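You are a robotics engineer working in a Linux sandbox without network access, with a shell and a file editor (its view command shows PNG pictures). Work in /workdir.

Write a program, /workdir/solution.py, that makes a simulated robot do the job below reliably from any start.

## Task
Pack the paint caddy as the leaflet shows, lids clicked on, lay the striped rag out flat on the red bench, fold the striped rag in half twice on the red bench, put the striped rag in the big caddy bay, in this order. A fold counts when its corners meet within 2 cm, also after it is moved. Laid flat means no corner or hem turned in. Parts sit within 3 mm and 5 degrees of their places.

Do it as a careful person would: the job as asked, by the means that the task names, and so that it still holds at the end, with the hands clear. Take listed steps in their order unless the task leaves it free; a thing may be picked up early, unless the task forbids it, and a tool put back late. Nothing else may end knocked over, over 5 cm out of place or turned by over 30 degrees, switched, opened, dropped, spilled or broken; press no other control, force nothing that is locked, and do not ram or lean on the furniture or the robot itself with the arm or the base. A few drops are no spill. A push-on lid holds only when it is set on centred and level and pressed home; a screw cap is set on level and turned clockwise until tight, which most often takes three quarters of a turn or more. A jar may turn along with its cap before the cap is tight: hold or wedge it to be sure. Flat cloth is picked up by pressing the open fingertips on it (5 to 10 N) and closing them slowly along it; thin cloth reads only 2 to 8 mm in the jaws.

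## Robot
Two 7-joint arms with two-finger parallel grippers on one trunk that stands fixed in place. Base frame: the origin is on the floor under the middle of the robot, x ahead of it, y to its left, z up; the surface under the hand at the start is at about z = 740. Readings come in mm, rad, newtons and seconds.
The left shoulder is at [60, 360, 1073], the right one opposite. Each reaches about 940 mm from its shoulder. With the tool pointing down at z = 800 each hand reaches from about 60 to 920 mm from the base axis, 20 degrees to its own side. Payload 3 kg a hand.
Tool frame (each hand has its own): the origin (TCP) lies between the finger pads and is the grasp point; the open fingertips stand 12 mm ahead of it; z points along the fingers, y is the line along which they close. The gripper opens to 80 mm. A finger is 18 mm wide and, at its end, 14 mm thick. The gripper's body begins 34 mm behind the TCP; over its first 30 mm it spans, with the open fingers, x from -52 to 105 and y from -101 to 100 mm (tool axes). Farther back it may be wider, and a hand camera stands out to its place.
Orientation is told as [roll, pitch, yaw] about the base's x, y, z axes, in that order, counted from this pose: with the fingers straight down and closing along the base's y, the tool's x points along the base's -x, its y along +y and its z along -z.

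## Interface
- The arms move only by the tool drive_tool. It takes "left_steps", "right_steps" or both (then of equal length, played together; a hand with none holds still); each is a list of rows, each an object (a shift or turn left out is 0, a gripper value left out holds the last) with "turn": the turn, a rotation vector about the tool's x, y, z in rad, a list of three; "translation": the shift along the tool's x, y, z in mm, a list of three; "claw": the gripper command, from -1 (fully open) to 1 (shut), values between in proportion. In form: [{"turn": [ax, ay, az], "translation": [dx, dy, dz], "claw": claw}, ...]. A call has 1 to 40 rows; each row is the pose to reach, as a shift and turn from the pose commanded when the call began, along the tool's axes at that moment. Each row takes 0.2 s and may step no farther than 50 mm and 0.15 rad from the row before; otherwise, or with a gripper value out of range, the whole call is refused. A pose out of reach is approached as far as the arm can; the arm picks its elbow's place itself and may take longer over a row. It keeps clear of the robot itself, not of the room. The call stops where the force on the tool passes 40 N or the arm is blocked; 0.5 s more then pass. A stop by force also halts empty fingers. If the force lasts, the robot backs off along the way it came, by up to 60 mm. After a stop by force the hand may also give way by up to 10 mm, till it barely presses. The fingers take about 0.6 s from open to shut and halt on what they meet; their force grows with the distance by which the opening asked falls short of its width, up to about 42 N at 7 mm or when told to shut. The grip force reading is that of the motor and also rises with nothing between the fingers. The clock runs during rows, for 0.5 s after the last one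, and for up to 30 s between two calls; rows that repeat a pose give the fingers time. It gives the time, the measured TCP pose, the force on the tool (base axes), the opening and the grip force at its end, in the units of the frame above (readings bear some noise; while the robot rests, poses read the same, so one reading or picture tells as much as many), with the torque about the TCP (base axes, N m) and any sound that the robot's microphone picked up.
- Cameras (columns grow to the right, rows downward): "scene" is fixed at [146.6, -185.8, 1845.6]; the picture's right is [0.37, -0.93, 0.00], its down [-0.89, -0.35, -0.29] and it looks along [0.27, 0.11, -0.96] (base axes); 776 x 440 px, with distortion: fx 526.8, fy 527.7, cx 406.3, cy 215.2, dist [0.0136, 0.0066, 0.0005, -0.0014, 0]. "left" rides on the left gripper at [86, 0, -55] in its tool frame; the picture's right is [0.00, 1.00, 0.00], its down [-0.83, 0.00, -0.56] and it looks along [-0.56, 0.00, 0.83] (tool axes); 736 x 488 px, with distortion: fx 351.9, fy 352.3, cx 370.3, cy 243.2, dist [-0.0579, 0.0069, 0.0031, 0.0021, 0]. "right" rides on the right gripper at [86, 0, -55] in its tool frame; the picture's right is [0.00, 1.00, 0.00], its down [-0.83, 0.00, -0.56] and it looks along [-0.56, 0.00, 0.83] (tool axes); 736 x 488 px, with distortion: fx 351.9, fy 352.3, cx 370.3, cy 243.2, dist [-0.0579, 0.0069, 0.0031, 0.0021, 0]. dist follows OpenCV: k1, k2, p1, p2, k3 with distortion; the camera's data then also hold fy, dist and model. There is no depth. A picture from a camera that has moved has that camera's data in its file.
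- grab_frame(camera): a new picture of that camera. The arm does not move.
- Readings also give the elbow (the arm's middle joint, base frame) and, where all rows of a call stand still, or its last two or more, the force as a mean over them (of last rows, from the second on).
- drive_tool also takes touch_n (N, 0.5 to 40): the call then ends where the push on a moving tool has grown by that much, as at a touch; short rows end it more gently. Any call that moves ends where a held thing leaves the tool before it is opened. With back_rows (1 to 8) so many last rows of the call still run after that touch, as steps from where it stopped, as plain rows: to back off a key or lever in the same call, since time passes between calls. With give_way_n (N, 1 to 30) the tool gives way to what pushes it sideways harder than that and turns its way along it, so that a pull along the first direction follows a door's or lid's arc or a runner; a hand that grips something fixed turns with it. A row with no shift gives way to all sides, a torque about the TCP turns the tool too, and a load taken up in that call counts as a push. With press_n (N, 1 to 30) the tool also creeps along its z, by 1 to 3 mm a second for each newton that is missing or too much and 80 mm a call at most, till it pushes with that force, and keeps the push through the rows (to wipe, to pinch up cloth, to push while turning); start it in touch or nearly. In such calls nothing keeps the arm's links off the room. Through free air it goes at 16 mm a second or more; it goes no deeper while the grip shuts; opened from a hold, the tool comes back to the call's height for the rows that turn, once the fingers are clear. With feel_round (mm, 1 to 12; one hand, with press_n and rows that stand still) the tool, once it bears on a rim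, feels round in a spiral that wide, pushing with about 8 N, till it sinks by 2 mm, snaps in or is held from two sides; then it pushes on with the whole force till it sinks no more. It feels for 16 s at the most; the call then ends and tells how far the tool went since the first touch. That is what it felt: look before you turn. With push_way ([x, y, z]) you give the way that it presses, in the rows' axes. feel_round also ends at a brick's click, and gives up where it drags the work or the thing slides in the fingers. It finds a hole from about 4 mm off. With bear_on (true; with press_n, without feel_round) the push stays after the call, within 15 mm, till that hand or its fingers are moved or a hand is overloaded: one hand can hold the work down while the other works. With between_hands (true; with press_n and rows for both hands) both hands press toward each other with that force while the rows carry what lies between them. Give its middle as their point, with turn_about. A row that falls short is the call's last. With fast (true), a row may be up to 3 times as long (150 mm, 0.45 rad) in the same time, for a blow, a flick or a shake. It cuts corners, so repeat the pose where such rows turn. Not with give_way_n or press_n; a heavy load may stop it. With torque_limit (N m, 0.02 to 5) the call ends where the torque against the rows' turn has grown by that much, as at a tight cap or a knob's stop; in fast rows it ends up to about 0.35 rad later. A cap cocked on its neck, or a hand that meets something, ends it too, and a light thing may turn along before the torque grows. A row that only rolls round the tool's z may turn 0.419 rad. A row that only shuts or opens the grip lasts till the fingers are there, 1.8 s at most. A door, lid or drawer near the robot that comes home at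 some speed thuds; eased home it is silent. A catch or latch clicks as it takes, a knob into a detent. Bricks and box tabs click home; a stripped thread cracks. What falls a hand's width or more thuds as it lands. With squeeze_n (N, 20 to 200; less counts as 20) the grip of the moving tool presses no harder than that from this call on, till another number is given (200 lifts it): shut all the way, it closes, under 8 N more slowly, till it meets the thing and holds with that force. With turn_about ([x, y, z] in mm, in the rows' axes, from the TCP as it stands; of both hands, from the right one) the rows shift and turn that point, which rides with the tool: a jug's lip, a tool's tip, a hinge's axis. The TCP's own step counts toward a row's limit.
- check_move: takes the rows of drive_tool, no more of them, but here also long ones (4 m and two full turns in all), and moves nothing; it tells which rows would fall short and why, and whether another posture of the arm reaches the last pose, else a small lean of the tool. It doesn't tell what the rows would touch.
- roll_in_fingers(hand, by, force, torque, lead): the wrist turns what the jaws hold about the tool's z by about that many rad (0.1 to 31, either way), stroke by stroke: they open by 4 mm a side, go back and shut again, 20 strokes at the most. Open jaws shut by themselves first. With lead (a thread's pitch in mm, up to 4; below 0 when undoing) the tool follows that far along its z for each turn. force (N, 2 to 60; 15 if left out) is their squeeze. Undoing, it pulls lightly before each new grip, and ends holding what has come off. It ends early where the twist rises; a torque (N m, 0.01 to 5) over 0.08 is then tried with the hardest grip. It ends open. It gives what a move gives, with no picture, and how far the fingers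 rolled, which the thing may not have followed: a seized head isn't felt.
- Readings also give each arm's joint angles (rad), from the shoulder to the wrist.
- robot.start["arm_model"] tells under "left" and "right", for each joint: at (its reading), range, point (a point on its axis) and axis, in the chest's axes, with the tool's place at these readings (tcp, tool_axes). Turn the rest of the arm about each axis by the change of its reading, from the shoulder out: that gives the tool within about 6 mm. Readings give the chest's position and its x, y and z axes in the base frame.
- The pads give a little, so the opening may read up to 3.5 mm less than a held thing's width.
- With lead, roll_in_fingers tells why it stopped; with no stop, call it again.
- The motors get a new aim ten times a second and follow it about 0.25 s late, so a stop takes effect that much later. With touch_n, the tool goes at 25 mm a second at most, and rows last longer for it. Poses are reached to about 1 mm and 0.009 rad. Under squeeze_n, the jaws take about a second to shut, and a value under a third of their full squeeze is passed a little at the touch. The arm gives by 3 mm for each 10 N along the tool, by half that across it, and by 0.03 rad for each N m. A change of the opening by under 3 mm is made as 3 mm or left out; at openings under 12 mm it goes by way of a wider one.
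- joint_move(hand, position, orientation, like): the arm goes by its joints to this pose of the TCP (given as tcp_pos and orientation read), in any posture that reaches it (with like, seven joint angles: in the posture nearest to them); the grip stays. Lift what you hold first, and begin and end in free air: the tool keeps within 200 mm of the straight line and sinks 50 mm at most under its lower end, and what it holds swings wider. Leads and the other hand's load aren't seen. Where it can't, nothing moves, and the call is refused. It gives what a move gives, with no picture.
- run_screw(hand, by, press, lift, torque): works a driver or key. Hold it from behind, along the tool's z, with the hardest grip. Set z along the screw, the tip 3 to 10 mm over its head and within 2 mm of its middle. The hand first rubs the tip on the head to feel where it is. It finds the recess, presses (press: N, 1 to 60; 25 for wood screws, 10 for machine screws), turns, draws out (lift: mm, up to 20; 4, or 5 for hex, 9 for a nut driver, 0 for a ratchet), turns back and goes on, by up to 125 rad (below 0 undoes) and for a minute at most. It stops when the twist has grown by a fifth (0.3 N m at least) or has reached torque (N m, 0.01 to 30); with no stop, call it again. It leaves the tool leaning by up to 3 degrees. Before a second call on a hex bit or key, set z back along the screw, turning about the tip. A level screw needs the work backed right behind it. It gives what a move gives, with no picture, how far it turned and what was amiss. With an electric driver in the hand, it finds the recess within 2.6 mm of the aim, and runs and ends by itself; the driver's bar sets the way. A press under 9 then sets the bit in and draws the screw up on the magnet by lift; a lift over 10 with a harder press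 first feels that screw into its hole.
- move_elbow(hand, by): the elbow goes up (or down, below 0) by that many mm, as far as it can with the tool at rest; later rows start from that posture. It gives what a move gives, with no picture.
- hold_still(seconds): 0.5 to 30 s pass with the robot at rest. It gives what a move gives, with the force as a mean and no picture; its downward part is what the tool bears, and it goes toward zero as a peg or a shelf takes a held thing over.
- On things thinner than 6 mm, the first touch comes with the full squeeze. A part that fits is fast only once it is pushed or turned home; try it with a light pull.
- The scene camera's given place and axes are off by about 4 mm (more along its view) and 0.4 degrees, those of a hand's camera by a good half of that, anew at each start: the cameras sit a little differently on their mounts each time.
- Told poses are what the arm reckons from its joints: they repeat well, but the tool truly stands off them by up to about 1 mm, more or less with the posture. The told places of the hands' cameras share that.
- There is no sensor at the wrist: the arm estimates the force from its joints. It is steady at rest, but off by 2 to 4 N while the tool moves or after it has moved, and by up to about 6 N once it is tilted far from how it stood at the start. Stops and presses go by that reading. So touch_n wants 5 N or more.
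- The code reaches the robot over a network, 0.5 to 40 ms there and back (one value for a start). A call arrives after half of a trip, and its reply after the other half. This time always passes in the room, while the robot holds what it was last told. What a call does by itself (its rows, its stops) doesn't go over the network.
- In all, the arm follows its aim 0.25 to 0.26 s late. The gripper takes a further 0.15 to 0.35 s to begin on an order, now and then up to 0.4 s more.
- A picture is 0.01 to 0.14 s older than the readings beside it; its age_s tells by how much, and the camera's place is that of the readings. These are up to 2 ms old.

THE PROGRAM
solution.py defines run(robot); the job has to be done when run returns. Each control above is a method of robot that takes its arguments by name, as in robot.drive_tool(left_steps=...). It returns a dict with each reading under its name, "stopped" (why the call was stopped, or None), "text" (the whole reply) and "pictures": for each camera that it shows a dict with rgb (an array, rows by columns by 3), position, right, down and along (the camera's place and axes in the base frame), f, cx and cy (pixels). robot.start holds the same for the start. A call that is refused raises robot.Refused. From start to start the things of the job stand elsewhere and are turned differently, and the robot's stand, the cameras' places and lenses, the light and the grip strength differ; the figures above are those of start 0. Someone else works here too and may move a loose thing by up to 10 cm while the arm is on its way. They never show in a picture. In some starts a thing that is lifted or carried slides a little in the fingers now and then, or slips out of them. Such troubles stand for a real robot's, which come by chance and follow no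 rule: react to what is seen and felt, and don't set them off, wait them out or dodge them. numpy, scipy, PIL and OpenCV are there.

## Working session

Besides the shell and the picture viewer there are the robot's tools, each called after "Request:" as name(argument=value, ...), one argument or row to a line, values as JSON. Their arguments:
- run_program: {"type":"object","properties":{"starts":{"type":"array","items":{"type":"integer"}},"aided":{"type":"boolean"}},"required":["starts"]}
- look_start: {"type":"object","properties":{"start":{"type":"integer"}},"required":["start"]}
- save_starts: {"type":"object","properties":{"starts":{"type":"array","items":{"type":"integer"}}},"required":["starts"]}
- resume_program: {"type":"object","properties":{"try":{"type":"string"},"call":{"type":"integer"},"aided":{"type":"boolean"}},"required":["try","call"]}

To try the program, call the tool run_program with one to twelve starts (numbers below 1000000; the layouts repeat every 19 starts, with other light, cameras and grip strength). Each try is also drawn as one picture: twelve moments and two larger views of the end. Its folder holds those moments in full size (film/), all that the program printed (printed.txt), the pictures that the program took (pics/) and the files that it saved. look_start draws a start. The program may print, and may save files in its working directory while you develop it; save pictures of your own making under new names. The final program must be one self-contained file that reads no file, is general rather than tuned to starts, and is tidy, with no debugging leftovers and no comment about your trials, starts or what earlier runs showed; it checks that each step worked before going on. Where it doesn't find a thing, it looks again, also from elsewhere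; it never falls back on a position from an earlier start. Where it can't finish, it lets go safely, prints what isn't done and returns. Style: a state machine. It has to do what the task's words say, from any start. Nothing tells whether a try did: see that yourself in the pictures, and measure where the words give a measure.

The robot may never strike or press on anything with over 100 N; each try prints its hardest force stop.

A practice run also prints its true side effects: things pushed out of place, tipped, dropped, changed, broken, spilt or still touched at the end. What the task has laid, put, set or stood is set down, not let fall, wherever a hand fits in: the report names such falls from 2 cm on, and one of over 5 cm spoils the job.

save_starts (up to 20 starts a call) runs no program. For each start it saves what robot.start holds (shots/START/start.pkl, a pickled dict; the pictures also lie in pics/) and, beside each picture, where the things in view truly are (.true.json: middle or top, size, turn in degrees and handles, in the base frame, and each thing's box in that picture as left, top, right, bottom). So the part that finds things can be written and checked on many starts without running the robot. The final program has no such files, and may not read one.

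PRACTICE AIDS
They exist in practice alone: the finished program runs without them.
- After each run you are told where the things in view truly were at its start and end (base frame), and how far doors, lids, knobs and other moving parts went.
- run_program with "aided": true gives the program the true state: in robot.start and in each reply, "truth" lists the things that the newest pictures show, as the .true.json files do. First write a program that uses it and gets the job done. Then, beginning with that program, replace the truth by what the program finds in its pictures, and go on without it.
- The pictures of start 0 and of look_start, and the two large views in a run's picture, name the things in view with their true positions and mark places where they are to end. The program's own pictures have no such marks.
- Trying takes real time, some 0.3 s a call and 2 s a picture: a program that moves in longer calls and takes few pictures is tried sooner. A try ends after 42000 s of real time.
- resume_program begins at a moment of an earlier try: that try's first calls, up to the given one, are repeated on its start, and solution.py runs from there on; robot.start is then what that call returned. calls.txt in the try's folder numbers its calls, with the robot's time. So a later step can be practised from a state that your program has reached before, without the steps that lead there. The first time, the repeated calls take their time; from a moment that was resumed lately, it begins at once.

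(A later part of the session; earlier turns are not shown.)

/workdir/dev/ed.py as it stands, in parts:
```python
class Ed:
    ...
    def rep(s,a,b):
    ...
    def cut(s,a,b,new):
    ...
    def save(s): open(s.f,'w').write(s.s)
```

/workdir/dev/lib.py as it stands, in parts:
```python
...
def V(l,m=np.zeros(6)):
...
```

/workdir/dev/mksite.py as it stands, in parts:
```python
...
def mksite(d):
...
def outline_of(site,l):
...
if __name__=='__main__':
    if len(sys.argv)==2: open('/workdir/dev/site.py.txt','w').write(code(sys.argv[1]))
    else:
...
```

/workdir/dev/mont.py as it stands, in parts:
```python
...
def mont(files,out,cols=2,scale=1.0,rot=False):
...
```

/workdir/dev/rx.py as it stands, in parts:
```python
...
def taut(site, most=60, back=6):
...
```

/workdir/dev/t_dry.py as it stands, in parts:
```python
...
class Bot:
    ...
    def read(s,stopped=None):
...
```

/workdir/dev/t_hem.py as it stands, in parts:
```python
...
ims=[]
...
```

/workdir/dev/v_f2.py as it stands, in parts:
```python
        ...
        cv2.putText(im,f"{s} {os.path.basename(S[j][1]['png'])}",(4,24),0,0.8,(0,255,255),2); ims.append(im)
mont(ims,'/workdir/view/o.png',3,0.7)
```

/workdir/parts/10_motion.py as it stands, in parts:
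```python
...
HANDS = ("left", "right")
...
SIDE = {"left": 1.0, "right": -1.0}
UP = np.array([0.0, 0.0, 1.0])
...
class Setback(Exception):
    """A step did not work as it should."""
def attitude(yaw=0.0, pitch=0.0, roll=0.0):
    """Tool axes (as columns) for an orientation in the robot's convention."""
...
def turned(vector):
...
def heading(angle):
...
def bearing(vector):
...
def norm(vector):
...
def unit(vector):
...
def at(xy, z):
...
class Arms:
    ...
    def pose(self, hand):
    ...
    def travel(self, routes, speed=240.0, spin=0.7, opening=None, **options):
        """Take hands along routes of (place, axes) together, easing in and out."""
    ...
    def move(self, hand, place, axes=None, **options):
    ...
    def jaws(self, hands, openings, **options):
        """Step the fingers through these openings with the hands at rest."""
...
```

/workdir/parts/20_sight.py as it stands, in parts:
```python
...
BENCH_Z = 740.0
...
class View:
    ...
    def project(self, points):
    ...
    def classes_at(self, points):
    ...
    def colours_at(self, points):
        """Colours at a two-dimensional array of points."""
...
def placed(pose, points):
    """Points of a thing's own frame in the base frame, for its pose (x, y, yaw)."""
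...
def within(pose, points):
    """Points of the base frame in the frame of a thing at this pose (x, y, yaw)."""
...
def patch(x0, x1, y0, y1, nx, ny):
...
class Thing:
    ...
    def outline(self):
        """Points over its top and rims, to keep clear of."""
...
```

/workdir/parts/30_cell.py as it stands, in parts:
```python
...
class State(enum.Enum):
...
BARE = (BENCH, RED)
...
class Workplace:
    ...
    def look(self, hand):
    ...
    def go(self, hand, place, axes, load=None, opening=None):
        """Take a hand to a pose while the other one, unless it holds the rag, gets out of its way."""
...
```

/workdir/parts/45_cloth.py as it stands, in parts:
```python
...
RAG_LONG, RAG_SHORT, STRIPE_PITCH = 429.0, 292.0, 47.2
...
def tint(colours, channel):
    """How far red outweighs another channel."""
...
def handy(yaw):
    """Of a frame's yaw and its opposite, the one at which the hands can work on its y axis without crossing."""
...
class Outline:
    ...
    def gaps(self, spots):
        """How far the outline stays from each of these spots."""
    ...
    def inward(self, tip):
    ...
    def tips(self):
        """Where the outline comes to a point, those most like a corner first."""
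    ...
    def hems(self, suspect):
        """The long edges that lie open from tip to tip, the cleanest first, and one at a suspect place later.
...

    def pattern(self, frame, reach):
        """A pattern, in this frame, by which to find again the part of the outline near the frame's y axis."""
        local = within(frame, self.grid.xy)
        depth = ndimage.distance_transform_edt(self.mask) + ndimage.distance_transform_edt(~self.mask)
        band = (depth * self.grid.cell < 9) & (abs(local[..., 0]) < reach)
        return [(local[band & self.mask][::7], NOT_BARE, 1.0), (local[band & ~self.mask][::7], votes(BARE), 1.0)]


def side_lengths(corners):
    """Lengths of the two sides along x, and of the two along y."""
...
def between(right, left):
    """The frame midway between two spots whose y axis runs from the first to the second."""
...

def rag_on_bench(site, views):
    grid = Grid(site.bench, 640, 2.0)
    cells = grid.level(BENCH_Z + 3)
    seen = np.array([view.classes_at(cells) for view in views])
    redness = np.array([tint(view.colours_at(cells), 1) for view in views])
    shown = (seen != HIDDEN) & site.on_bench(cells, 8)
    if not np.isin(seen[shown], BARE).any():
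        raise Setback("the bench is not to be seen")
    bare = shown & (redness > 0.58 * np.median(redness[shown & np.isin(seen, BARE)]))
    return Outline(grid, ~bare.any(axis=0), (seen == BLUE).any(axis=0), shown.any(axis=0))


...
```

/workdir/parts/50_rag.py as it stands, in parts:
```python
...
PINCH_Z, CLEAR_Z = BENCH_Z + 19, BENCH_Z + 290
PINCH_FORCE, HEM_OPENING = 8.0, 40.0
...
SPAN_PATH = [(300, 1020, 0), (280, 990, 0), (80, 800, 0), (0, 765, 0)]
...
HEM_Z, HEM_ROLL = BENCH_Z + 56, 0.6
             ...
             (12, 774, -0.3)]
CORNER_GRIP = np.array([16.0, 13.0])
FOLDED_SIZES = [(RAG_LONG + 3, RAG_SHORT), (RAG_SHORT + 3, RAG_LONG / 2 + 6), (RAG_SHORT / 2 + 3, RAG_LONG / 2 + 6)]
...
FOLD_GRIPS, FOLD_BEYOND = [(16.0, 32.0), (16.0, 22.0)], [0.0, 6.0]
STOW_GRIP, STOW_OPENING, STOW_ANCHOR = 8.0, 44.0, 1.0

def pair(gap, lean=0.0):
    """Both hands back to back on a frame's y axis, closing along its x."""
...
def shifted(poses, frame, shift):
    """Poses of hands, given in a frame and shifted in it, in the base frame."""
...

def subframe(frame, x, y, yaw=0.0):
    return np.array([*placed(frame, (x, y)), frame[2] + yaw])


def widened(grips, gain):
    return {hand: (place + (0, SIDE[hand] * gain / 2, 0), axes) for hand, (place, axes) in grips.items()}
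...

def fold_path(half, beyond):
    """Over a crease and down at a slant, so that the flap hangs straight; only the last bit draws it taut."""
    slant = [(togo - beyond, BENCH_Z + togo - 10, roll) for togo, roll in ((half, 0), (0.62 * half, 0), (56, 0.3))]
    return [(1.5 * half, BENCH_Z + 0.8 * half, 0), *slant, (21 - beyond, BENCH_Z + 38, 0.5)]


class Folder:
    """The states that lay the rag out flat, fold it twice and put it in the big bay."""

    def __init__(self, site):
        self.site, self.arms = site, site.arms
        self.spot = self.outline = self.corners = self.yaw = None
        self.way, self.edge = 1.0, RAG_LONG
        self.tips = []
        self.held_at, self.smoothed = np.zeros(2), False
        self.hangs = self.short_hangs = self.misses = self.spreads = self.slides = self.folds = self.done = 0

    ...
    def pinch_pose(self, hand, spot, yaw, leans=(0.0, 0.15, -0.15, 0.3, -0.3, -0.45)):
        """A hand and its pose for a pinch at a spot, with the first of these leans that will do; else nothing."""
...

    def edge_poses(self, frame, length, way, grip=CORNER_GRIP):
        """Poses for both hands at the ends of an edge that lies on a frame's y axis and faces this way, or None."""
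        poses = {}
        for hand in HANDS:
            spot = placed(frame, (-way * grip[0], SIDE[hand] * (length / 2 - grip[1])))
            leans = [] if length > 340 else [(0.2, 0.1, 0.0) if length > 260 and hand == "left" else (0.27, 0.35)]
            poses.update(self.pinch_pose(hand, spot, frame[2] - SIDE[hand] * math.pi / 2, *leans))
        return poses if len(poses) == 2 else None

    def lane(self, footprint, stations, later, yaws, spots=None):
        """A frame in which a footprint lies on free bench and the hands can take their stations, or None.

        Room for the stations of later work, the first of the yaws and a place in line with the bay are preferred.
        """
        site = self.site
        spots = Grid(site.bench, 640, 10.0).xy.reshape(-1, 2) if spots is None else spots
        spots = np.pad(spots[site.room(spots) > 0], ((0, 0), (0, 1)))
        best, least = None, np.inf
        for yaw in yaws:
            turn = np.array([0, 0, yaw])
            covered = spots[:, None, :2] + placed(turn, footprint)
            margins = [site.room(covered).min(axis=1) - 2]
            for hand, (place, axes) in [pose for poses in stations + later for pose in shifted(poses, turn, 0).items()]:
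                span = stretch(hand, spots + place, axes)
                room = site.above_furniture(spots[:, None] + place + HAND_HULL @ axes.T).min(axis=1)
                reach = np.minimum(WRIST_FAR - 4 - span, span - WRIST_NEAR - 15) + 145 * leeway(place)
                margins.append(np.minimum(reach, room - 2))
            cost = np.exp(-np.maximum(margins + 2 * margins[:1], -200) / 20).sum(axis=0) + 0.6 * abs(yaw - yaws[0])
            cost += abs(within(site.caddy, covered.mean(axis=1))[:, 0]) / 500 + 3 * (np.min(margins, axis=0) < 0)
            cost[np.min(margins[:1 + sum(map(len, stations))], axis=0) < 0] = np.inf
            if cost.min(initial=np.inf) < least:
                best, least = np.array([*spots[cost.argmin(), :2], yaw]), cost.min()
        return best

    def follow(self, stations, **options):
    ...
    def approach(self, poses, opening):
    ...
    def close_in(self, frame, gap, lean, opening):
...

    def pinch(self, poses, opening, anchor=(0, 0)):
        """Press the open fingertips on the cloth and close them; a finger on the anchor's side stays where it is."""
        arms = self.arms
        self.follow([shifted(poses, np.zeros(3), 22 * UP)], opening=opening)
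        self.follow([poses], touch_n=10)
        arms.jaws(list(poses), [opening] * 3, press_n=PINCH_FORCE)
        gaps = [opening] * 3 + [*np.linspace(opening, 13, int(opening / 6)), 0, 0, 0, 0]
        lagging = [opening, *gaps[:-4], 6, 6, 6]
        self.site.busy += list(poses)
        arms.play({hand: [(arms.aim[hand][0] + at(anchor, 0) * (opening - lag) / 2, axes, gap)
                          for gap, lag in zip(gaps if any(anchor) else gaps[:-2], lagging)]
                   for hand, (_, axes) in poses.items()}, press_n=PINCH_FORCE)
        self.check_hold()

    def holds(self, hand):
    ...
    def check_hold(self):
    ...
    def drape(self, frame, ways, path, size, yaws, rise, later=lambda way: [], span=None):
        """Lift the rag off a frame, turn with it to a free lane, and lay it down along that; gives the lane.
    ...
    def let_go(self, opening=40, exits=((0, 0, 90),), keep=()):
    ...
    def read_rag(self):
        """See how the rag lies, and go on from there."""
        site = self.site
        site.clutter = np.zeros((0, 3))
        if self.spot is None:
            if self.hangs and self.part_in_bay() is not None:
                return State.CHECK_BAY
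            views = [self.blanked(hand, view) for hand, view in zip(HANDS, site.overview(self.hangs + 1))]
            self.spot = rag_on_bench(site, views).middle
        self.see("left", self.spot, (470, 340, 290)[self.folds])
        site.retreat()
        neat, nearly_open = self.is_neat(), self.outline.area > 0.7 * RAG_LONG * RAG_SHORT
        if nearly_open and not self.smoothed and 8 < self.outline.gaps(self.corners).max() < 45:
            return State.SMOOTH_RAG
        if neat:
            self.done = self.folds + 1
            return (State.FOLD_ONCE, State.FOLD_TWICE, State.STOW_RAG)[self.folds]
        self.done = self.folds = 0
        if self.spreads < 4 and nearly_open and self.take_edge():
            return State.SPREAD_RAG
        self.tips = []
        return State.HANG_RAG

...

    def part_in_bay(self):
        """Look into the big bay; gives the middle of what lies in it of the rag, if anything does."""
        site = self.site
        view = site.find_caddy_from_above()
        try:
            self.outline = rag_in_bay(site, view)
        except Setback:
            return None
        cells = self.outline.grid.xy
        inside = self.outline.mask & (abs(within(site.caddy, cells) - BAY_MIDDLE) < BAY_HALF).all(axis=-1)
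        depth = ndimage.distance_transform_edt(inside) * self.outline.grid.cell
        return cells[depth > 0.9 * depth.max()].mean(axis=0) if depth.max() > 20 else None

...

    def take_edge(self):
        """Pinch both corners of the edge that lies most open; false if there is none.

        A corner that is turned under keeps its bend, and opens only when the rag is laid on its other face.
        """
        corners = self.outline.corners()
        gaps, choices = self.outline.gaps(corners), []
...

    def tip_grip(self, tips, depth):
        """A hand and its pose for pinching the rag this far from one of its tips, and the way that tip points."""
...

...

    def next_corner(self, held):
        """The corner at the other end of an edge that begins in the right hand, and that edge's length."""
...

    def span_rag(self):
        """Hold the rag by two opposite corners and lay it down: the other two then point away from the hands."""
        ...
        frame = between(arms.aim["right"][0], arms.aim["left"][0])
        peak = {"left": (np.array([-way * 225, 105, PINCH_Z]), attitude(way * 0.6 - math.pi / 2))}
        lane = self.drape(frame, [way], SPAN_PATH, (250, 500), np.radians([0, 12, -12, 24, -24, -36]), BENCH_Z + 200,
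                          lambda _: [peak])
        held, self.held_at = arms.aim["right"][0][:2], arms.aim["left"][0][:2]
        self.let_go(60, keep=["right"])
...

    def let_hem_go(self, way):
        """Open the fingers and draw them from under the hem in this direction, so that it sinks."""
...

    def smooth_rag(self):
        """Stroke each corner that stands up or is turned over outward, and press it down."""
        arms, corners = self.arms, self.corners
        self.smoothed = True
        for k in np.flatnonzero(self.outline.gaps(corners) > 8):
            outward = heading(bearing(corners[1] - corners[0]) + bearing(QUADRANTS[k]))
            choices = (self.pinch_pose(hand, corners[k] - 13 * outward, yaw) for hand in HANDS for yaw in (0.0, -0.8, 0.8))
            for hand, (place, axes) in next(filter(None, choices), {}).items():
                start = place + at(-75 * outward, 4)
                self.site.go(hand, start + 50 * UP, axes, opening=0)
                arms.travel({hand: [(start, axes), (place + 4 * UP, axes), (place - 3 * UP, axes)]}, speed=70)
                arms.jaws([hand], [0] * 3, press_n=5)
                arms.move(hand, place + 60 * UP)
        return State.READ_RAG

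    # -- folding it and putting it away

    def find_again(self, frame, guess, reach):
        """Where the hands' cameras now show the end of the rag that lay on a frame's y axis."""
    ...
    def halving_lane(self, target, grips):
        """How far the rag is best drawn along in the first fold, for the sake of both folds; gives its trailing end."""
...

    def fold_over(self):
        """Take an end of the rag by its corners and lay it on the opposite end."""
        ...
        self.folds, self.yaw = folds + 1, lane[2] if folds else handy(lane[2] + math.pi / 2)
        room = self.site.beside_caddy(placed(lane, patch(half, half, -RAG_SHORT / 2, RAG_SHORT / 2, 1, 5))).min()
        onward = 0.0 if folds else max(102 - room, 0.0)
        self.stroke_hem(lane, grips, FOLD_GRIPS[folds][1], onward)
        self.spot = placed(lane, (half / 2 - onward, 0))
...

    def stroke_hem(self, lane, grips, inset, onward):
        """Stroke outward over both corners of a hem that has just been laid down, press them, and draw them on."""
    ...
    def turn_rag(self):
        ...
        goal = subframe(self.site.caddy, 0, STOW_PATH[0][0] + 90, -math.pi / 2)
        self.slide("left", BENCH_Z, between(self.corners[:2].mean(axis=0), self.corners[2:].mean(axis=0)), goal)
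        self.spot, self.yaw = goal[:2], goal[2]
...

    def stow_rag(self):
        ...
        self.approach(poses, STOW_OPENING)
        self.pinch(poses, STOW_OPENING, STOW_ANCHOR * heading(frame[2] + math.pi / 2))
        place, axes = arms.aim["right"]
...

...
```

View /workdir/view/sp0.png

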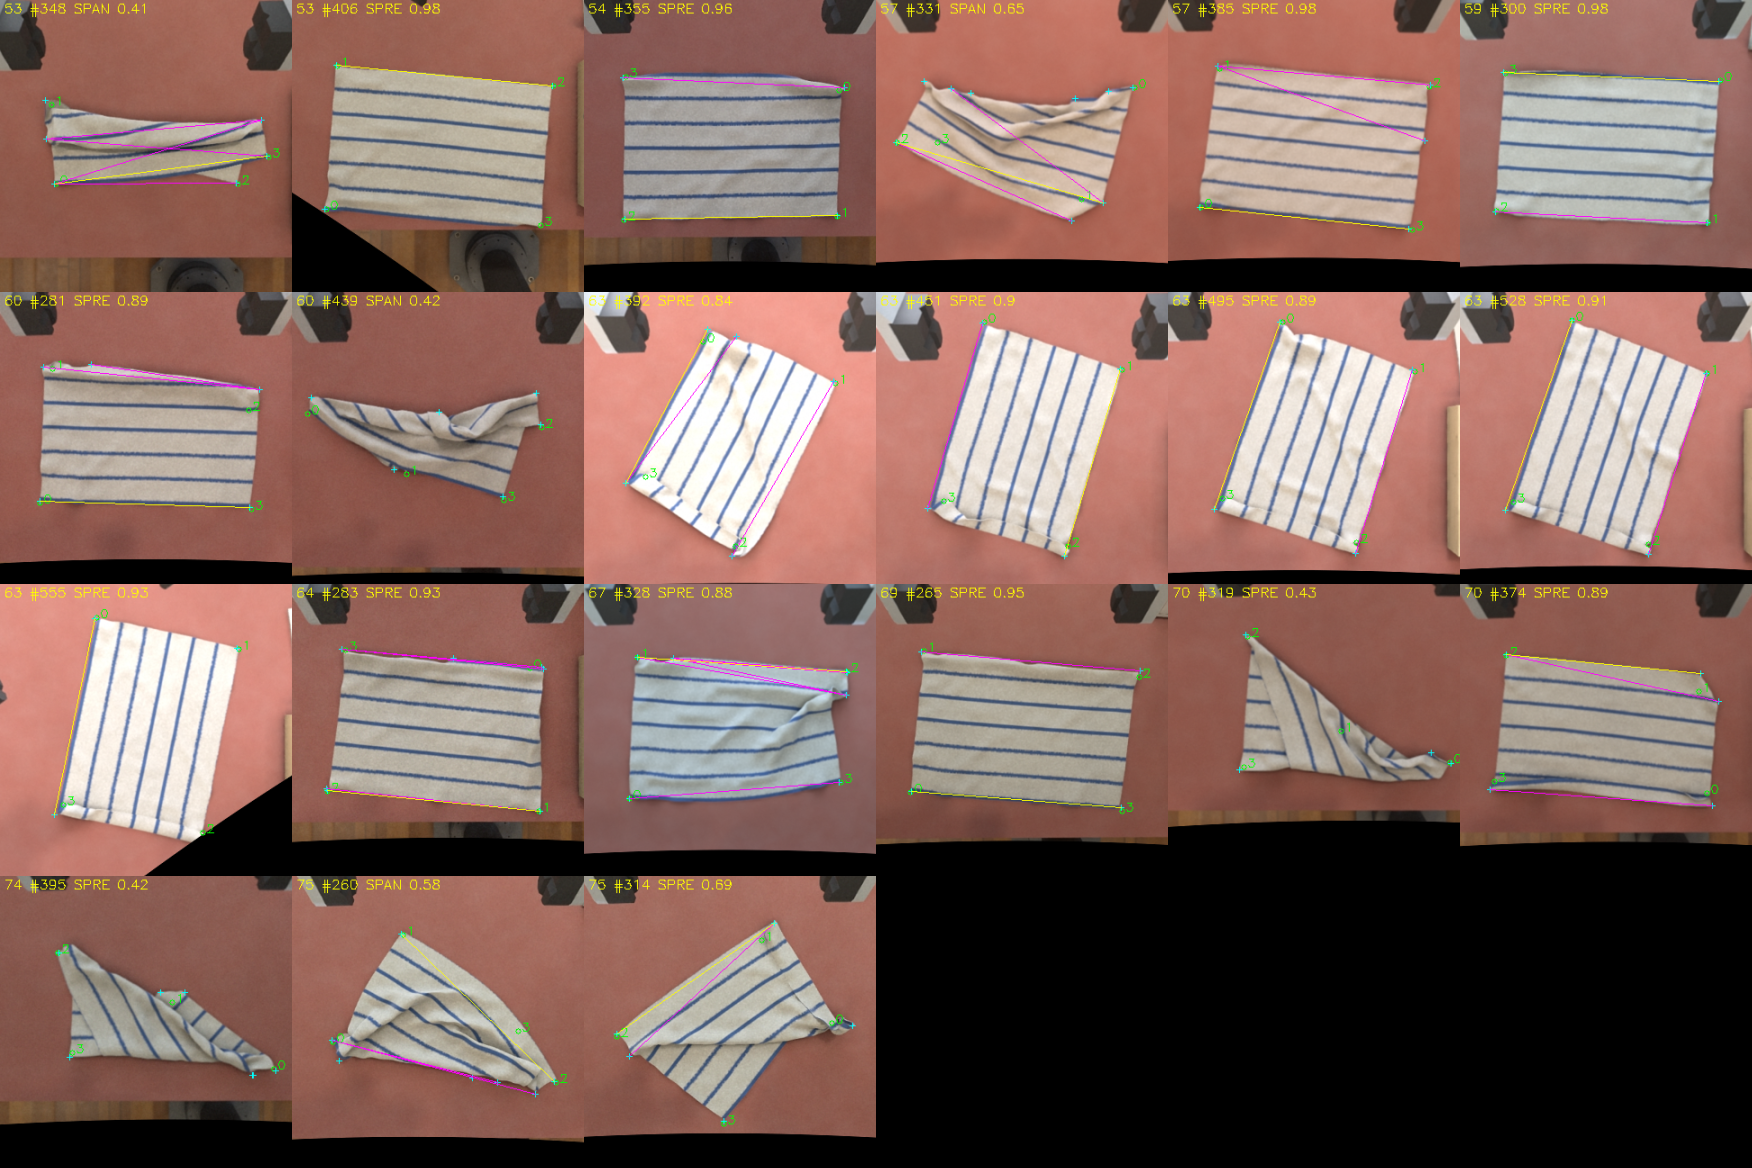

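```bash
cd /workdir; cat > /tmp/p3.py <<'E'
import sys; sys.path.insert(0,'/workdir/dev')
from ed import Ed
e=Ed('parts/45_cloth.py')
e.rep('''    def pattern(self, frame, reach):''','''    def wanting(self, right, left, way):
        """Bare spots that a flat rag with this long edge would reach, each with the way that leads outward there."""
        frame = between(right, left)
        along = within(frame, self.points)[:, 1]
        frame = subframe(frame, -way * (RAG_SHORT / 2 - 2), (along.max() + along.min()) / 2)
        rim = np.array([spot for spot in patch(-1, 1, -1, 1, 4, 6) if abs(spot).max() == 1])
        spots = placed(frame, rim * (RAG_SHORT / 2 - 3, RAG_LONG - np.ptp(along) / 2))
        bare = (self.gaps(spots) > 9) & ~self.grid.read(self.mask, spots)
        return [(spot, heading(frame[2] + bearing(np.trunc(side)))) for spot, side in zip(spots[bare], rim[bare])]

    def pattern(self, frame, reach):''')
e.rep('''def rag_on_bench(site, views):''','''def subframe(frame, x, y, yaw=0.0):
    return np.array([*placed(frame, (x, y)), frame[2] + yaw])


def rag_on_bench(site, views):''').save()

e=Ed('parts/50_rag.py')
e.rep('''def subframe(frame, x, y, yaw=0.0):
    return np.array([*placed(frame, (x, y)), frame[2] + yaw])
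''','''def tilted(poses, inward, angle):
    """Poses at an edge of the cloth, rolled so that the outer finger, which has none under it, nears the bench."""
    return {hand: (place, turned(angle * np.cross(at(inward, 0), UP)) @ axes) for hand, (place, axes) in poses.items()}
''')
e.cut('CORNER_GRIP = ','STOW_GRIP, STOW','''SPREAD_PATH = [(340, BENCH_Z + 305, 0), (290, BENCH_Z + 275, 0), (90, HEM_Z + 20, 0.3), (10, HEM_Z, HEM_ROLL)]
# By the number of folds made: the least and the most that the outline's sides may measure along x and y.
NEAT_SIZES = np.array([[(416, 278), (446, 306)], [(283, 206), (309, 228)], [(138, 205), (166, 232)]])
# For either fold: the fingers' distance from the sides, the hands' tilts to try, and the aim's offset.
FOLD_INSETS, FOLD_TILTS, FOLD_OFFSETS = (32.0, 22.0), ((0.02, 0.04), (0.045, 0.06, 0.08)), ((3.0, -5.0), (-3.0, 0.0))
FOLD_OPENING, FOLD_HOLD = 46.0, 36.0
''')
e.rep('''STOW_GRIP, STOW_OPENING, STOW_ANCHOR = 8.0, 44.0, 1.0''','''STOW_GRIP, STOW_OPENING = 8.0, 44.0''')
e.rep('STOW_ANCHOR * heading','heading')
e.cut('def fold_path(half, beyond):','class Folder','''def fold_path(half):
    """Over a crease and down at a slant, so that the flap hangs straight; only the last bit draws it taut."""
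    slant = [(togo, BENCH_Z + togo - 10, roll) for togo, roll in ((half, 0), (0.62 * half, 0), (56, 0.3))]
    return [(1.5 * half, BENCH_Z + 0.8 * half, 0), *slant, (21, BENCH_Z + 38, 0.5)]


''')
e.rep('''        self.way, self.edge = 1.0, RAG_LONG
        self.tips = []
        self.held_at, self.smoothed = np.zeros(2), False
''','''        self.tips, self.strokes = [], []
        self.way, self.held_at, self.smoothed = 1.0, np.zeros(2), False
''')
e.cut('    def edge_poses(self','    def lane(self','''    def fold_poses(self, frame, length):
        """Poses for both hands near the ends of an edge that lies on a frame's y axis and faces its x, or None."""
        poses = {}
        for hand in HANDS:
            spot = placed(frame, (FOLD_OPENING / 2 - FOLD_HOLD, SIDE[hand] * (length / 2 - FOLD_INSETS[self.folds])))
            leans = (0.27, 0.35) if hand == "right" else (0.2, 0.3) if self.folds else (0.2, 0.1, 0.0)
            poses.update(self.pinch_pose(hand, spot, frame[2] - SIDE[hand] * math.pi / 2, leans))
        return poses if len(poses) == 2 else None

''')
e.cut('''        neat, nearly_open = self.is_neat()''','    def part_in_bay','''        neat, hems = self.is_neat(), self.outline.hems(self.held_at)
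        share = self.outline.area / (RAG_LONG * RAG_SHORT)
        self.strokes = self.outline.wanting(*hems[0]) if hems and share > 0.85 and not self.smoothed else []
        if self.strokes:
            return State.SMOOTH_RAG
        if neat:
            self.done = self.folds + 1
            return (State.FOLD_ONCE, State.FOLD_TWICE, State.STOW_RAG)[self.folds]
        return self.begin_anew(hems)

    def begin_anew(self, hems):
        """Spread the rag by a long edge if one lies open; else hang it, if it is folded by a loose corner."""
        self.tips = self.outline.tips()
        if self.folds:
            self.tips = sorted(self.tips, key=lambda tip: norm(tip - self.corners[3]))[:1]
        else:
            self.tips = []
        self.done = self.folds = 0
        return State.SPREAD_RAG if self.spreads < 4 and self.take_edge(hems) else State.HANG_RAG

    def is_neat(self):
        """Whether the outline is the oblong that the folds made so far should give."""
        self.corners = self.outline.corners(self.yaw if self.folds else None)
        sides, (least, most) = side_lengths(self.corners), NEAT_SIZES[self.folds]
        return ((least < sides.min(axis=1)).all() and (sides.max(axis=1) < most).all()
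                and self.outline.gaps(self.corners).max() < 17 and self.outline.area > 0.97 * sides.mean(axis=1).prod())

''')
e.rep('''        self.tips = self.outline.tips()
        if self.folds:
            self.tips = sorted(self.tips, key=lambda tip: norm(tip - self.corners[3]))[:1]
        else:
            self.tips = []
''','''        self.tips = sorted(self.outline.tips(), key=lambda tip: norm(tip - self.corners[3]))[:1] if self.folds else []
''')
e.cut('    def take_edge(self):','    def tip_grip','''    def take_edge(self, hems):
        """Pinch both ends of the first of these long edges that is in reach; false if none is.

        What is turned under keeps its bend, and opens only when the rag is laid on its other face.
        """
        for right, left, way in hems[:2]:
            yaw, poses = between(right, left)[2], {}
            for hand, tip in (("left", left), ("right", right)):
                poses.update(self.pinch_pose(hand, tip + 20 * self.outline.inward(tip), yaw - SIDE[hand] * math.pi / 2))
            if len(poses) == 2:
                self.way, self.spreads, inward = -way, self.spreads + 1, -way * heading(yaw)
                self.approach(poses, 44)
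                self.pinch(tilted(poses, inward, 0.02), 44, 0.4 * inward)
                return True
        return False

''')
e.cut('    def next_corner(self','    def span_rag','')
e.cut('''        held, self.held_at = arms.aim["right"][0][:2]''','    def let_hem_go','''        self.let_go(60)
        return State.READ_RAG

    def spread_rag(self):
        """Held by the two corners of a long edge, the rag hangs open and can be laid out."""
        def folding(way):
            middle = np.array([way * (20 - RAG_SHORT / 2), 0, 0])
            return (along(pair(240, 0.1), middle - UP * math.pi / 2, -1, [(200, PINCH_Z, 0)])
                    + along(pair(175, 0.27), middle, -1, [(-160, HEM_Z, HEM_ROLL)]))

        frame = between(self.arms.aim["right"][0], self.arms.aim["left"][0])
        lane = self.drape(frame, [self.way, -self.way], SPREAD_PATH, (RAG_SHORT + 10, RAG_LONG + 90),
                          np.radians([0, 6, -6, 14, 22, 30]), BENCH_Z + 220, folding, RAG_LONG - 34)
        self.let_hem_go(unit(lane[:2] - self.spot))
        self.smoothed = False
        return State.READ_RAG

''')
e.rep('''        lane = self.drape(frame, [way], SPAN_PATH, (250, 500), np.radians([0, 12, -12, 24, -24, -36]), BENCH_Z + 200,
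                          lambda _: [peak])''','''        self.drape(frame, [way], SPAN_PATH, (250, 500), np.radians([0, 12, -12, 24, -24, -36]), BENCH_Z + 200,
                   lambda _: [peaks])''')
e.rep('''        peak = {"left": (np.array([-way * 225, 105, PINCH_Z]), attitude(way * 0.6 - math.pi / 2))}''',
'''        peaks = {hand: (np.array([-way * 225, 105 * side, PINCH_Z]), attitude(side * (way * 0.6 - math.pi / 2)))
                 for hand, side in SIDE.items()}''')
e.cut('    def smooth_rag(self):','    # -- folding it and putting','''    def smooth_rag(self):
        """Stroke outward over each corner or hem that stands up or is turned over, and press it down."""
        arms, self.smoothed = self.arms, True
        for spot, outward in self.strokes:
            choices = (self.pinch_pose(hand, spot - 8 * outward, yaw) for hand in HANDS for yaw in (0.0, -0.8, 0.8))
            for hand, (place, axes) in next(filter(None, choices), {}).items():
                start = place - at(75 * outward, 0)
                self.site.go(hand, start + 45 * UP, axes, opening=0)
                arms.travel({hand: [(start + UP, axes), (place + UP, axes), (place - 3 * UP, axes)]}, speed=90)
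                arms.jaws([hand], [0] * 2, press_n=5)
                arms.move(hand, place + 45 * UP)
        return State.READ_RAG

''')
e.cut('    def fold_over(self):','''        room = self.site.beside_caddy''','''    def shows_cloth(self, hand, outward):
        """Whether cloth lies on the bench beyond a hand's outer finger."""
        place, axes = self.arms.aim[hand]
        spots = [at(place[:2] + ahead * outward + aside * axes[:2, 0], BENCH_Z + 2) for ahead, aside in patch(19, 27, 0, 9, 4, 3)]
        return np.isin(self.site.look(hand).classes_at(np.array(spots)), BARE).mean() < 0.5

    def take_layers(self, poses, outward):
        """Pinch an edge, with more tilt each time, till no layer slips under the outer fingers."""
        for tilt in FOLD_TILTS[self.folds]:
            self.pinch(tilted(poses, -outward, tilt), FOLD_OPENING, -outward, check=False)
            if all(self.holds(hand) and not self.shows_cloth(hand, outward) for hand in HANDS):
                return
            self.site.busy = []
            self.follow([shifted(poses, np.zeros(3), 8 * UP)], speed=30, opening=FOLD_OPENING)
        self.folds = 0
        raise Setback("the rag's edge is not in both hands")

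    def fold_over(self):
        """Take an end of the rag by its corners and lay it on the opposite end."""
        corners, folds = self.corners, self.folds
        source, target = between(corners[1], corners[2]), between(corners[0], corners[3])
        poses = self.fold_poses(source, norm(corners[2] - corners[1]))
        if poses is None:
            return self.begin_anew(self.outline.hems(self.held_at))
        gap, half = norm(poses["left"][0] - poses["right"][0]), norm((source - target)[:2]) / 2
        self.close_in(source, gap, 0.25, FOLD_OPENING)
        self.take_layers(poses, heading(source[2]))
        grips, path = self.grips(subframe(source, 3 - FOLD_HOLD, 0)), fold_path(half)
        lane = target if folds else self.halving_lane(target, grips)
        self.follow(along(grips, target, -1, path[:1]) + along(grips, lane, -1, path[:3]), speed=120)
        self.check_hold()
        lane = self.find_again(target, lane, 45)
        self.follow(along(grips, subframe(lane, *FOLD_OFFSETS[folds]), -1, path[3:]), speed=90)
        self.check_hold()
        self.let_hem_go(-heading(lane[2]))
        self.folds, self.yaw = folds + 1, lane[2] if folds else handy(lane[2] + math.pi / 2)
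''')
e.rep('self.stroke_hem(lane, grips, FOLD_GRIPS[folds][1], onward)','self.stroke_hem(lane, grips, FOLD_INSETS[folds], onward)')
e.rep('def pinch(self, poses, opening, anchor=(0, 0)):','def pinch(self, poses, opening, anchor=(0, 0), check=True):')
e.rep('''press_n=PINCH_FORCE)
        self.check_hold()''','''press_n=PINCH_FORCE)
        if check:
            self.check_hold()''')
e.rep('''between(self.corners[:2].mean(axis=0), self.corners[2:].mean(axis=0)), goal)''','''subframe(between(*self.corners[1:3]), -RAG_SHORT / 4 - 3, 0), goal)''')
e.save()
E
python3 /tmp/p3.py
cat > dev/t_sc.py <<'E'
from mksite import *
for d in sorted(glob.glob(f'/workdir/runs/031_start*')):
    site,S=mksite(d); f=Folder(site); out=[]
    for i,(s,l) in enumerate(S):
        if s.startswith('READ_RAG') and S[i-1][0].startswith('SPREAD'):
            try:
                o,v=outline_of(site,l); H=o.hems(np.zeros(2))
                if H and o.area>.85*429*292: out.append(('want',[(int(o.gaps(p[None])[0]),int(np.degrees(bearing(w)))) for p,w in o.wanting(*H[0])]))
            except Setback: pass
        if s.startswith('FOLD') and S[i-1][0]!=s and len(out)<4 and i+1<len(S):
            r=[]
            for _,m in S[i:i+2]:
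                h=m['kw']['camera']; site.arms.reading=m; site.arms.aim={k:site.arms.pose(k) for k in HANDS}
                site.look=lambda h:V(m,site.mounts)
                r.append(bool(f.shows_cloth(h,heading(between(site.arms.place('right'),site.arms.place('left'))[2]))))
            out.append((s[:7],r))
    print(d[-2:],out)
E
cd dev; python3 t_sc.py
```

```text
53 [('want', []), ('FOLD_ON', [True, True]), ('FOLD_TW', [True, True])]
54 [('want', [(24, -44)]), ('FOLD_ON', [True, False]), ('FOLD_TW', [False, False])]
57 [('want', []), ('FOLD_ON', [False, True]), ('FOLD_TW', [False, True])]
59 [('want', []), ('FOLD_ON', [False, True]), ('FOLD_TW', [False, True])]
60 [('want', [(45, -46), (33, -1), (26, -1), (17, -1), (12, -1), (14, 43)]), ('FOLD_ON', [True, False]), ('FOLD_TW', [True, False])]
63 [('want', [(30, -73), (35, -163), (25, -28), (34, 151), (29, -28), (44, 151), (49, 16), (50, 106)]), ('FOLD_ON', [True, True]), ('FOLD_ON', [True, True]), ('want', [(35, 118), (25, 28), (25, 163), (24, -16), (27, 163), (28, -16), (23, -151), (34, -61)]), ('want', [(33, -64), (37, -154), (27, -19), (33, 160), (27, -19), (30, 160), (29, 25), (26, 115)]), ('want', [(23, 122), (24, 32), (23, 167), (22, -12), (24, 167), (21, -12), (22, -147), (27, -57)])]
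64 [('want', [(14, -95), (17, -50)]), ('FOLD_ON', [False, False]), ('FOLD_TW', [False, True]), ('FOLD_ON', [False, False])]
67 [('want', [(61, -138), (35, 176), (17, 176), (9, 131), (25, -93)]), ('FOLD_ON', [False, False]), ('FOLD_ON', [False, False]), ('FOLD_ON', [False, True])]
69 [('want', [(9, -49), (10, -4)]), ('FOLD_ON', [False, False]), ('FOLD_TW', [False, False])]
70 [('want', [(22, -140), (20, 174), (22, 174), (26, 174), (26, 174), (16, 129), (20, -50)]), ('FOLD_ON', [False, True]), ('FOLD_TW', [False, True]), ('FOLD_TW', [False, True])]
74 []
75 [('FOLD_ON', [True, True]), ('FOLD_TW', [True, False])]
```

```bash
cd /workdir; sed -n 20,133p parts/20_sight.py; cat > dev/t_sc.py <<'E'
from mksite import *
ims=[]
for d in sorted(glob.glob(f'/workdir/runs/031_start*')):
    if d[-2:] in ('63','74','67','75'): continue
    site,S=mksite(d); f=Folder(site); out=[]
    for i,(s,l) in enumerate(S):
        if s.startswith('FOLD') and S[i-1][0]!=s and len(out)<2 and i+1<len(S):
            r=[]
            for _,m in S[i:i+2]:
                h=m['kw']['camera']; site.arms.reading=m; place,axes=site.arms.pose(h); v=V(m,site.mounts)
                o=heading(between(site.arms.place('right'),site.arms.place('left'))[2])
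                T=lambda *p:tint(v.colours_at(np.array([[at(place[:2]+a*o+b*axes[:2,0],742) for a,b in patch(*p)]])),1)
                r.append([round(float(np.median(T(a,a+2,0,9,2,3))),2) for a in (18,22,26,60)])
            out.append((s[:7],r))
    print(d[-2:],out)
E
cd dev; python3 t_sc.py
```

```text
def white_balance(rgb):
    """Gains that take a camera's colour cast out, from a picture that shows mostly the bench."""
    colours = cv2.blur(np.asarray(rgb, np.float32) / 255, (5, 5))
    hue, saturation, _ = cv2.split(cv2.cvtColor(colours, cv2.COLOR_RGB2HSV))
    reddish = ((hue > 335) | (hue < 18)) & (saturation > 0.25)
    if reddish.mean() < 0.1:
        return np.ones(3)
    gains = BENCH_COLOUR / np.median(colours[reddish], axis=0)
    return np.clip(gains / gains[1], 0.8, 1.25)


class View:
    """A picture of a hand's camera with its geometry, each pixel classed by its colour."""

    def __init__(self, picture, opening, mount, gains):
        self.smooth = cv2.GaussianBlur((np.asarray(picture["rgb"]) * gains / 255).astype(np.float32), (0, 0), 0.8)
        u, _, vt = np.linalg.svd(np.array([picture[k] for k in ("right", "down", "along")], float))
        self.told = np.array(picture["position"], float), u @ vt
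        self.lens = np.array([[picture["f"], 0, picture["cx"]],
                              [0, picture.get("fy", picture["f"]), picture["cy"]], [0, 0, 1.0]])
        self.distortion = np.array(picture.get("dist", np.zeros(5)), float)
        self.remount(mount)
        self.classes = self._classify()
        self._hide_fingers(opening)

    def remount(self, mount):
        """Correct the told pose by a shift and a turn of the camera on its mount."""
        place, axes = self.told
        self.place = place + mount[:3] @ axes
        self.axes = turned(mount[3:]) @ axes

    def _classify(self):
        hue, saturation, value = cv2.split(cv2.cvtColor(self.smooth, cv2.COLOR_RGB2HSV))
        hue = (hue + 60) % 360 - 60
        reddish = (hue > -25) & (hue < 15) & (saturation > 0.2)
        bench_hue, bench_saturation = 9.0, 0.43
        if reddish.mean() > 0.08:
            bench_hue, bench_saturation = np.median(hue[reddish]), np.median(saturation[reddish])
        warm = np.clip(bench_hue + 5.5, 12.5, 17.0)
        classes = np.full(hue.shape, UNKNOWN, np.uint8)
        classes[(hue > -25) & (hue <= warm + 3)] = BENCH
        classes[(hue > -25) & (hue <= warm) & (saturation > min(bench_saturation + 0.1, 0.56))] = RED
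        classes[(hue > 26) & (hue < 62)] = WOOD
        classes[(hue > warm) & (hue < 29) & (saturation > 0.4)] = ORANGE
        classes[(hue > 38) & (hue < 68) & (saturation > np.clip(0.47 - 0.012 * (hue - 42), 0.33, 1))] = YELLOW
        classes[saturation < 0.2] = WHITE
        classes[(hue >= 68) & (hue < 170) & (saturation > 0.13)] = GREEN
        classes[(hue > 190) & (hue < 245) & (saturation > 0.2)] = BLUE
        classes[value < 0.09] = UNKNOWN
        return classes

    def _hide_fingers(self, opening):
        pad = [(-2, 14), (16, 14), (16, -10), (-2, -10)]
        shank = [(3, -8), (16, 14), (29, -34), (29, -45), (8, -45)]
        for side in (-1, 1):
            for outline in (pad, shank):
                points = np.array([(x, side * (opening / 2 + y), z) for y, z in outline for x in (-12, 12)])
                pixels = self._pixels((points - CAMERA_PLACE) @ CAMERA_AXES.T)
                hull = cv2.convexHull(pixels.round().astype(np.int32))
                cv2.fillConvexPoly(self.classes, hull, HIDDEN)
                cv2.polylines(self.classes, [hull], True, HIDDEN, 10)

    def hide(self, points):
        """Leave out of account the part of the picture that these points span."""
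        cv2.fillConvexPoly(self.classes, cv2.convexHull(self.project(points).round().astype(np.int32)), HIDDEN)

    def _pixels(self, local):
        depth = np.maximum(local[..., 2], np.linalg.norm(local[..., :2], axis=-1) / 3 + 1e-6)
        x, y = local[..., 0] / depth, local[..., 1] / depth
        k1, k2, p1, p2, k3 = self.distortion
        r2 = x * x + y * y
        gain = 1 + r2 * (k1 + r2 * (k2 + r2 * k3))
        bent = np.stack([x * gain + 2 * p1 * x * y + p2 * (r2 + 2 * x * x),
                         y * gain + 2 * p2 * x * y + p1 * (r2 + 2 * y * y)], -1)
        return bent * np.diag(self.lens)[:2] + self.lens[:2, 2]

    def project(self, points):
        return self._pixels((np.asarray(points, float) - self.place) @ self.axes.T)

    def rays(self, pixels):
        pixels = np.asarray(pixels, float).reshape(-1, 1, 2)
        flat = cv2.undistortPoints(pixels, self.lens, self.distortion).reshape(-1, 2)
        return np.column_stack([flat, np.ones(len(flat))]) @ self.axes

    def onto(self, pixels, z):
        """Where the rays of these pixels pass the height z."""
        rays = self.rays(pixels)
        return self.place + rays * ((z - self.place[2]) / rays[:, 2])[:, None]

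    def classes_at(self, points):
        column, row = np.moveaxis(self.project(points).round().astype(int), -1, 0)
        rows, columns = self.classes.shape
        inside = (column >= 0) & (column < columns) & (row >= 0) & (row < rows)
        found = self.classes[row.clip(0, rows - 1), column.clip(0, columns - 1)]
        return np.where(inside, found, HIDDEN).astype(np.uint8)

    def colours_at(self, points):
        """Colours at a two-dimensional array of points."""
        return cv2.remap(self.smooth, self.project(points).astype(np.float32), None, cv2.INTER_LINEAR)

    def edges_near(self, points, normals, reach):
        """The sharpest change of colour along the normal of each point, and whether there is one."""
        offsets = np.linspace(-reach, reach, 25)
        lines = points[:, None] + normals[:, None] * offsets[:, None]
        colours = np.log(self.colours_at(lines) + 0.03)
        slope = np.linalg.norm(ndimage.gaussian_filter1d(colours, 1.2, axis=1, order=1, mode="nearest"), axis=2)
        peak = slope.argmax(axis=1).clip(1, len(offsets) - 2)
        before, top, after = (slope[np.arange(len(points)), peak + k] for k in (-1, 0, 1))
        found = (self.classes_at(lines) != HIDDEN).all(axis=1) & (peak > 2) & (peak < len(offsets) - 3)
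        found &= top / (offsets[1] - offsets[0]) > 0.05
        fine = peak + 0.5 * (after - before) / np.maximum(2 * top - before - after, 1e-6)
        return points + normals * np.interp(fine, np.arange(len(offsets)), offsets)[:, None], found

53 [('FOLD_ON', [[0.0, 0.19, 0.21, 0.21], [0.22, 0.23, 0.24, 0.23]]), ('FOLD_TW', [[0.17, 0.19, 0.2, 0.2], [0.18, 0.18, 0.18, 0.18]])]
54 [('FOLD_ON', [[0.19, 0.21, 0.21, 0.2], [0.22, 0.22, 0.22, 0.22]]), ('FOLD_TW', [[0.19, 0.2, 0.2, 0.21], [0.16, 0.16, 0.16, 0.19]])]
57 [('FOLD_ON', [[0.21, 0.22, 0.22, 0.21], [0.23, 0.24, 0.23, 0.23]]), ('FOLD_TW', [[0.21, 0.21, 0.21, 0.21], [0.17, 0.18, 0.18, 0.19]])]
59 [('FOLD_ON', [[0.21, 0.21, 0.21, 0.21], [0.23, 0.24, 0.23, 0.23]]), ('FOLD_TW', [[0.19, 0.2, 0.2, 0.21], [0.17, 0.18, 0.18, 0.19]])]
60 [('FOLD_ON', [[-0.09, -0.01, 0.02, 0.2], [0.23, 0.23, 0.23, 0.22]]), ('FOLD_TW', [[0.21, 0.2, 0.2, 0.21], [0.18, 0.19, 0.19, 0.19]])]
64 [('FOLD_ON', [[0.19, 0.21, 0.21, 0.22], [0.23, 0.24, 0.24, 0.23]]), ('FOLD_TW', [[0.19, 0.2, 0.2, 0.2], [-0.15, -0.01, 0.17, 0.18]])]
69 [('FOLD_ON', [[0.22, 0.22, 0.22, 0.22], [0.24, 0.25, 0.24, 0.22]]), ('FOLD_TW', [[0.0, 0.2, 0.2, 0.21], [0.19, 0.19, 0.19, 0.19]])]
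70 [('FOLD_ON', [[0.21, 0.21, 0.21, 0.2], [0.2, 0.22, 0.22, 0.22]]), ('FOLD_TW', [[0.2, 0.2, 0.2, 0.2], [0.16, 0.17, 0.17, 0.19]])]
```

```bash
cd /workdir; cat > dev/t_sc2.py <<'E'
from mksite import *
ims=[]
for st in (53,54,69,60,64):
    site,S=mksite(f'/workdir/runs/031_start{st}'); n=0
    for i,(s,l) in enumerate(S):
        if s.startswith('FOLD') and S[i-1][0]!=s and n<2 and S[i+3][0]==s:
            n+=1
            for _,m in S[i:i+2]:
                h=m['kw']['camera']; site.arms.reading=m; place,axes=site.arms.pose(h); v=V(m,site.mounts)
                o=heading(between(site.arms.place('right'),site.arms.place('left'))[2]); im=v.rgb[:,:,::-1].copy()
                for p in v.project(np.array([at(place[:2]+a*o+b*axes[:2,0],742) for a,b in patch(18,26,0,20,3,3)])): cv2.circle(im,tuple(p.round().astype(int).tolist()),2,(0,255,0),-1)
                im=im[::-1,::-1][20:280,170:570].copy(); cv2.putText(im,f'{st} {s[:7]} {h}',(4,250),0,0.6,(0,255,255),1); ims.append(im)
mont(ims,'/workdir/view/o.png',4,1)
E
cd dev; python3 t_sc2.py
```

```text
(no output)
```

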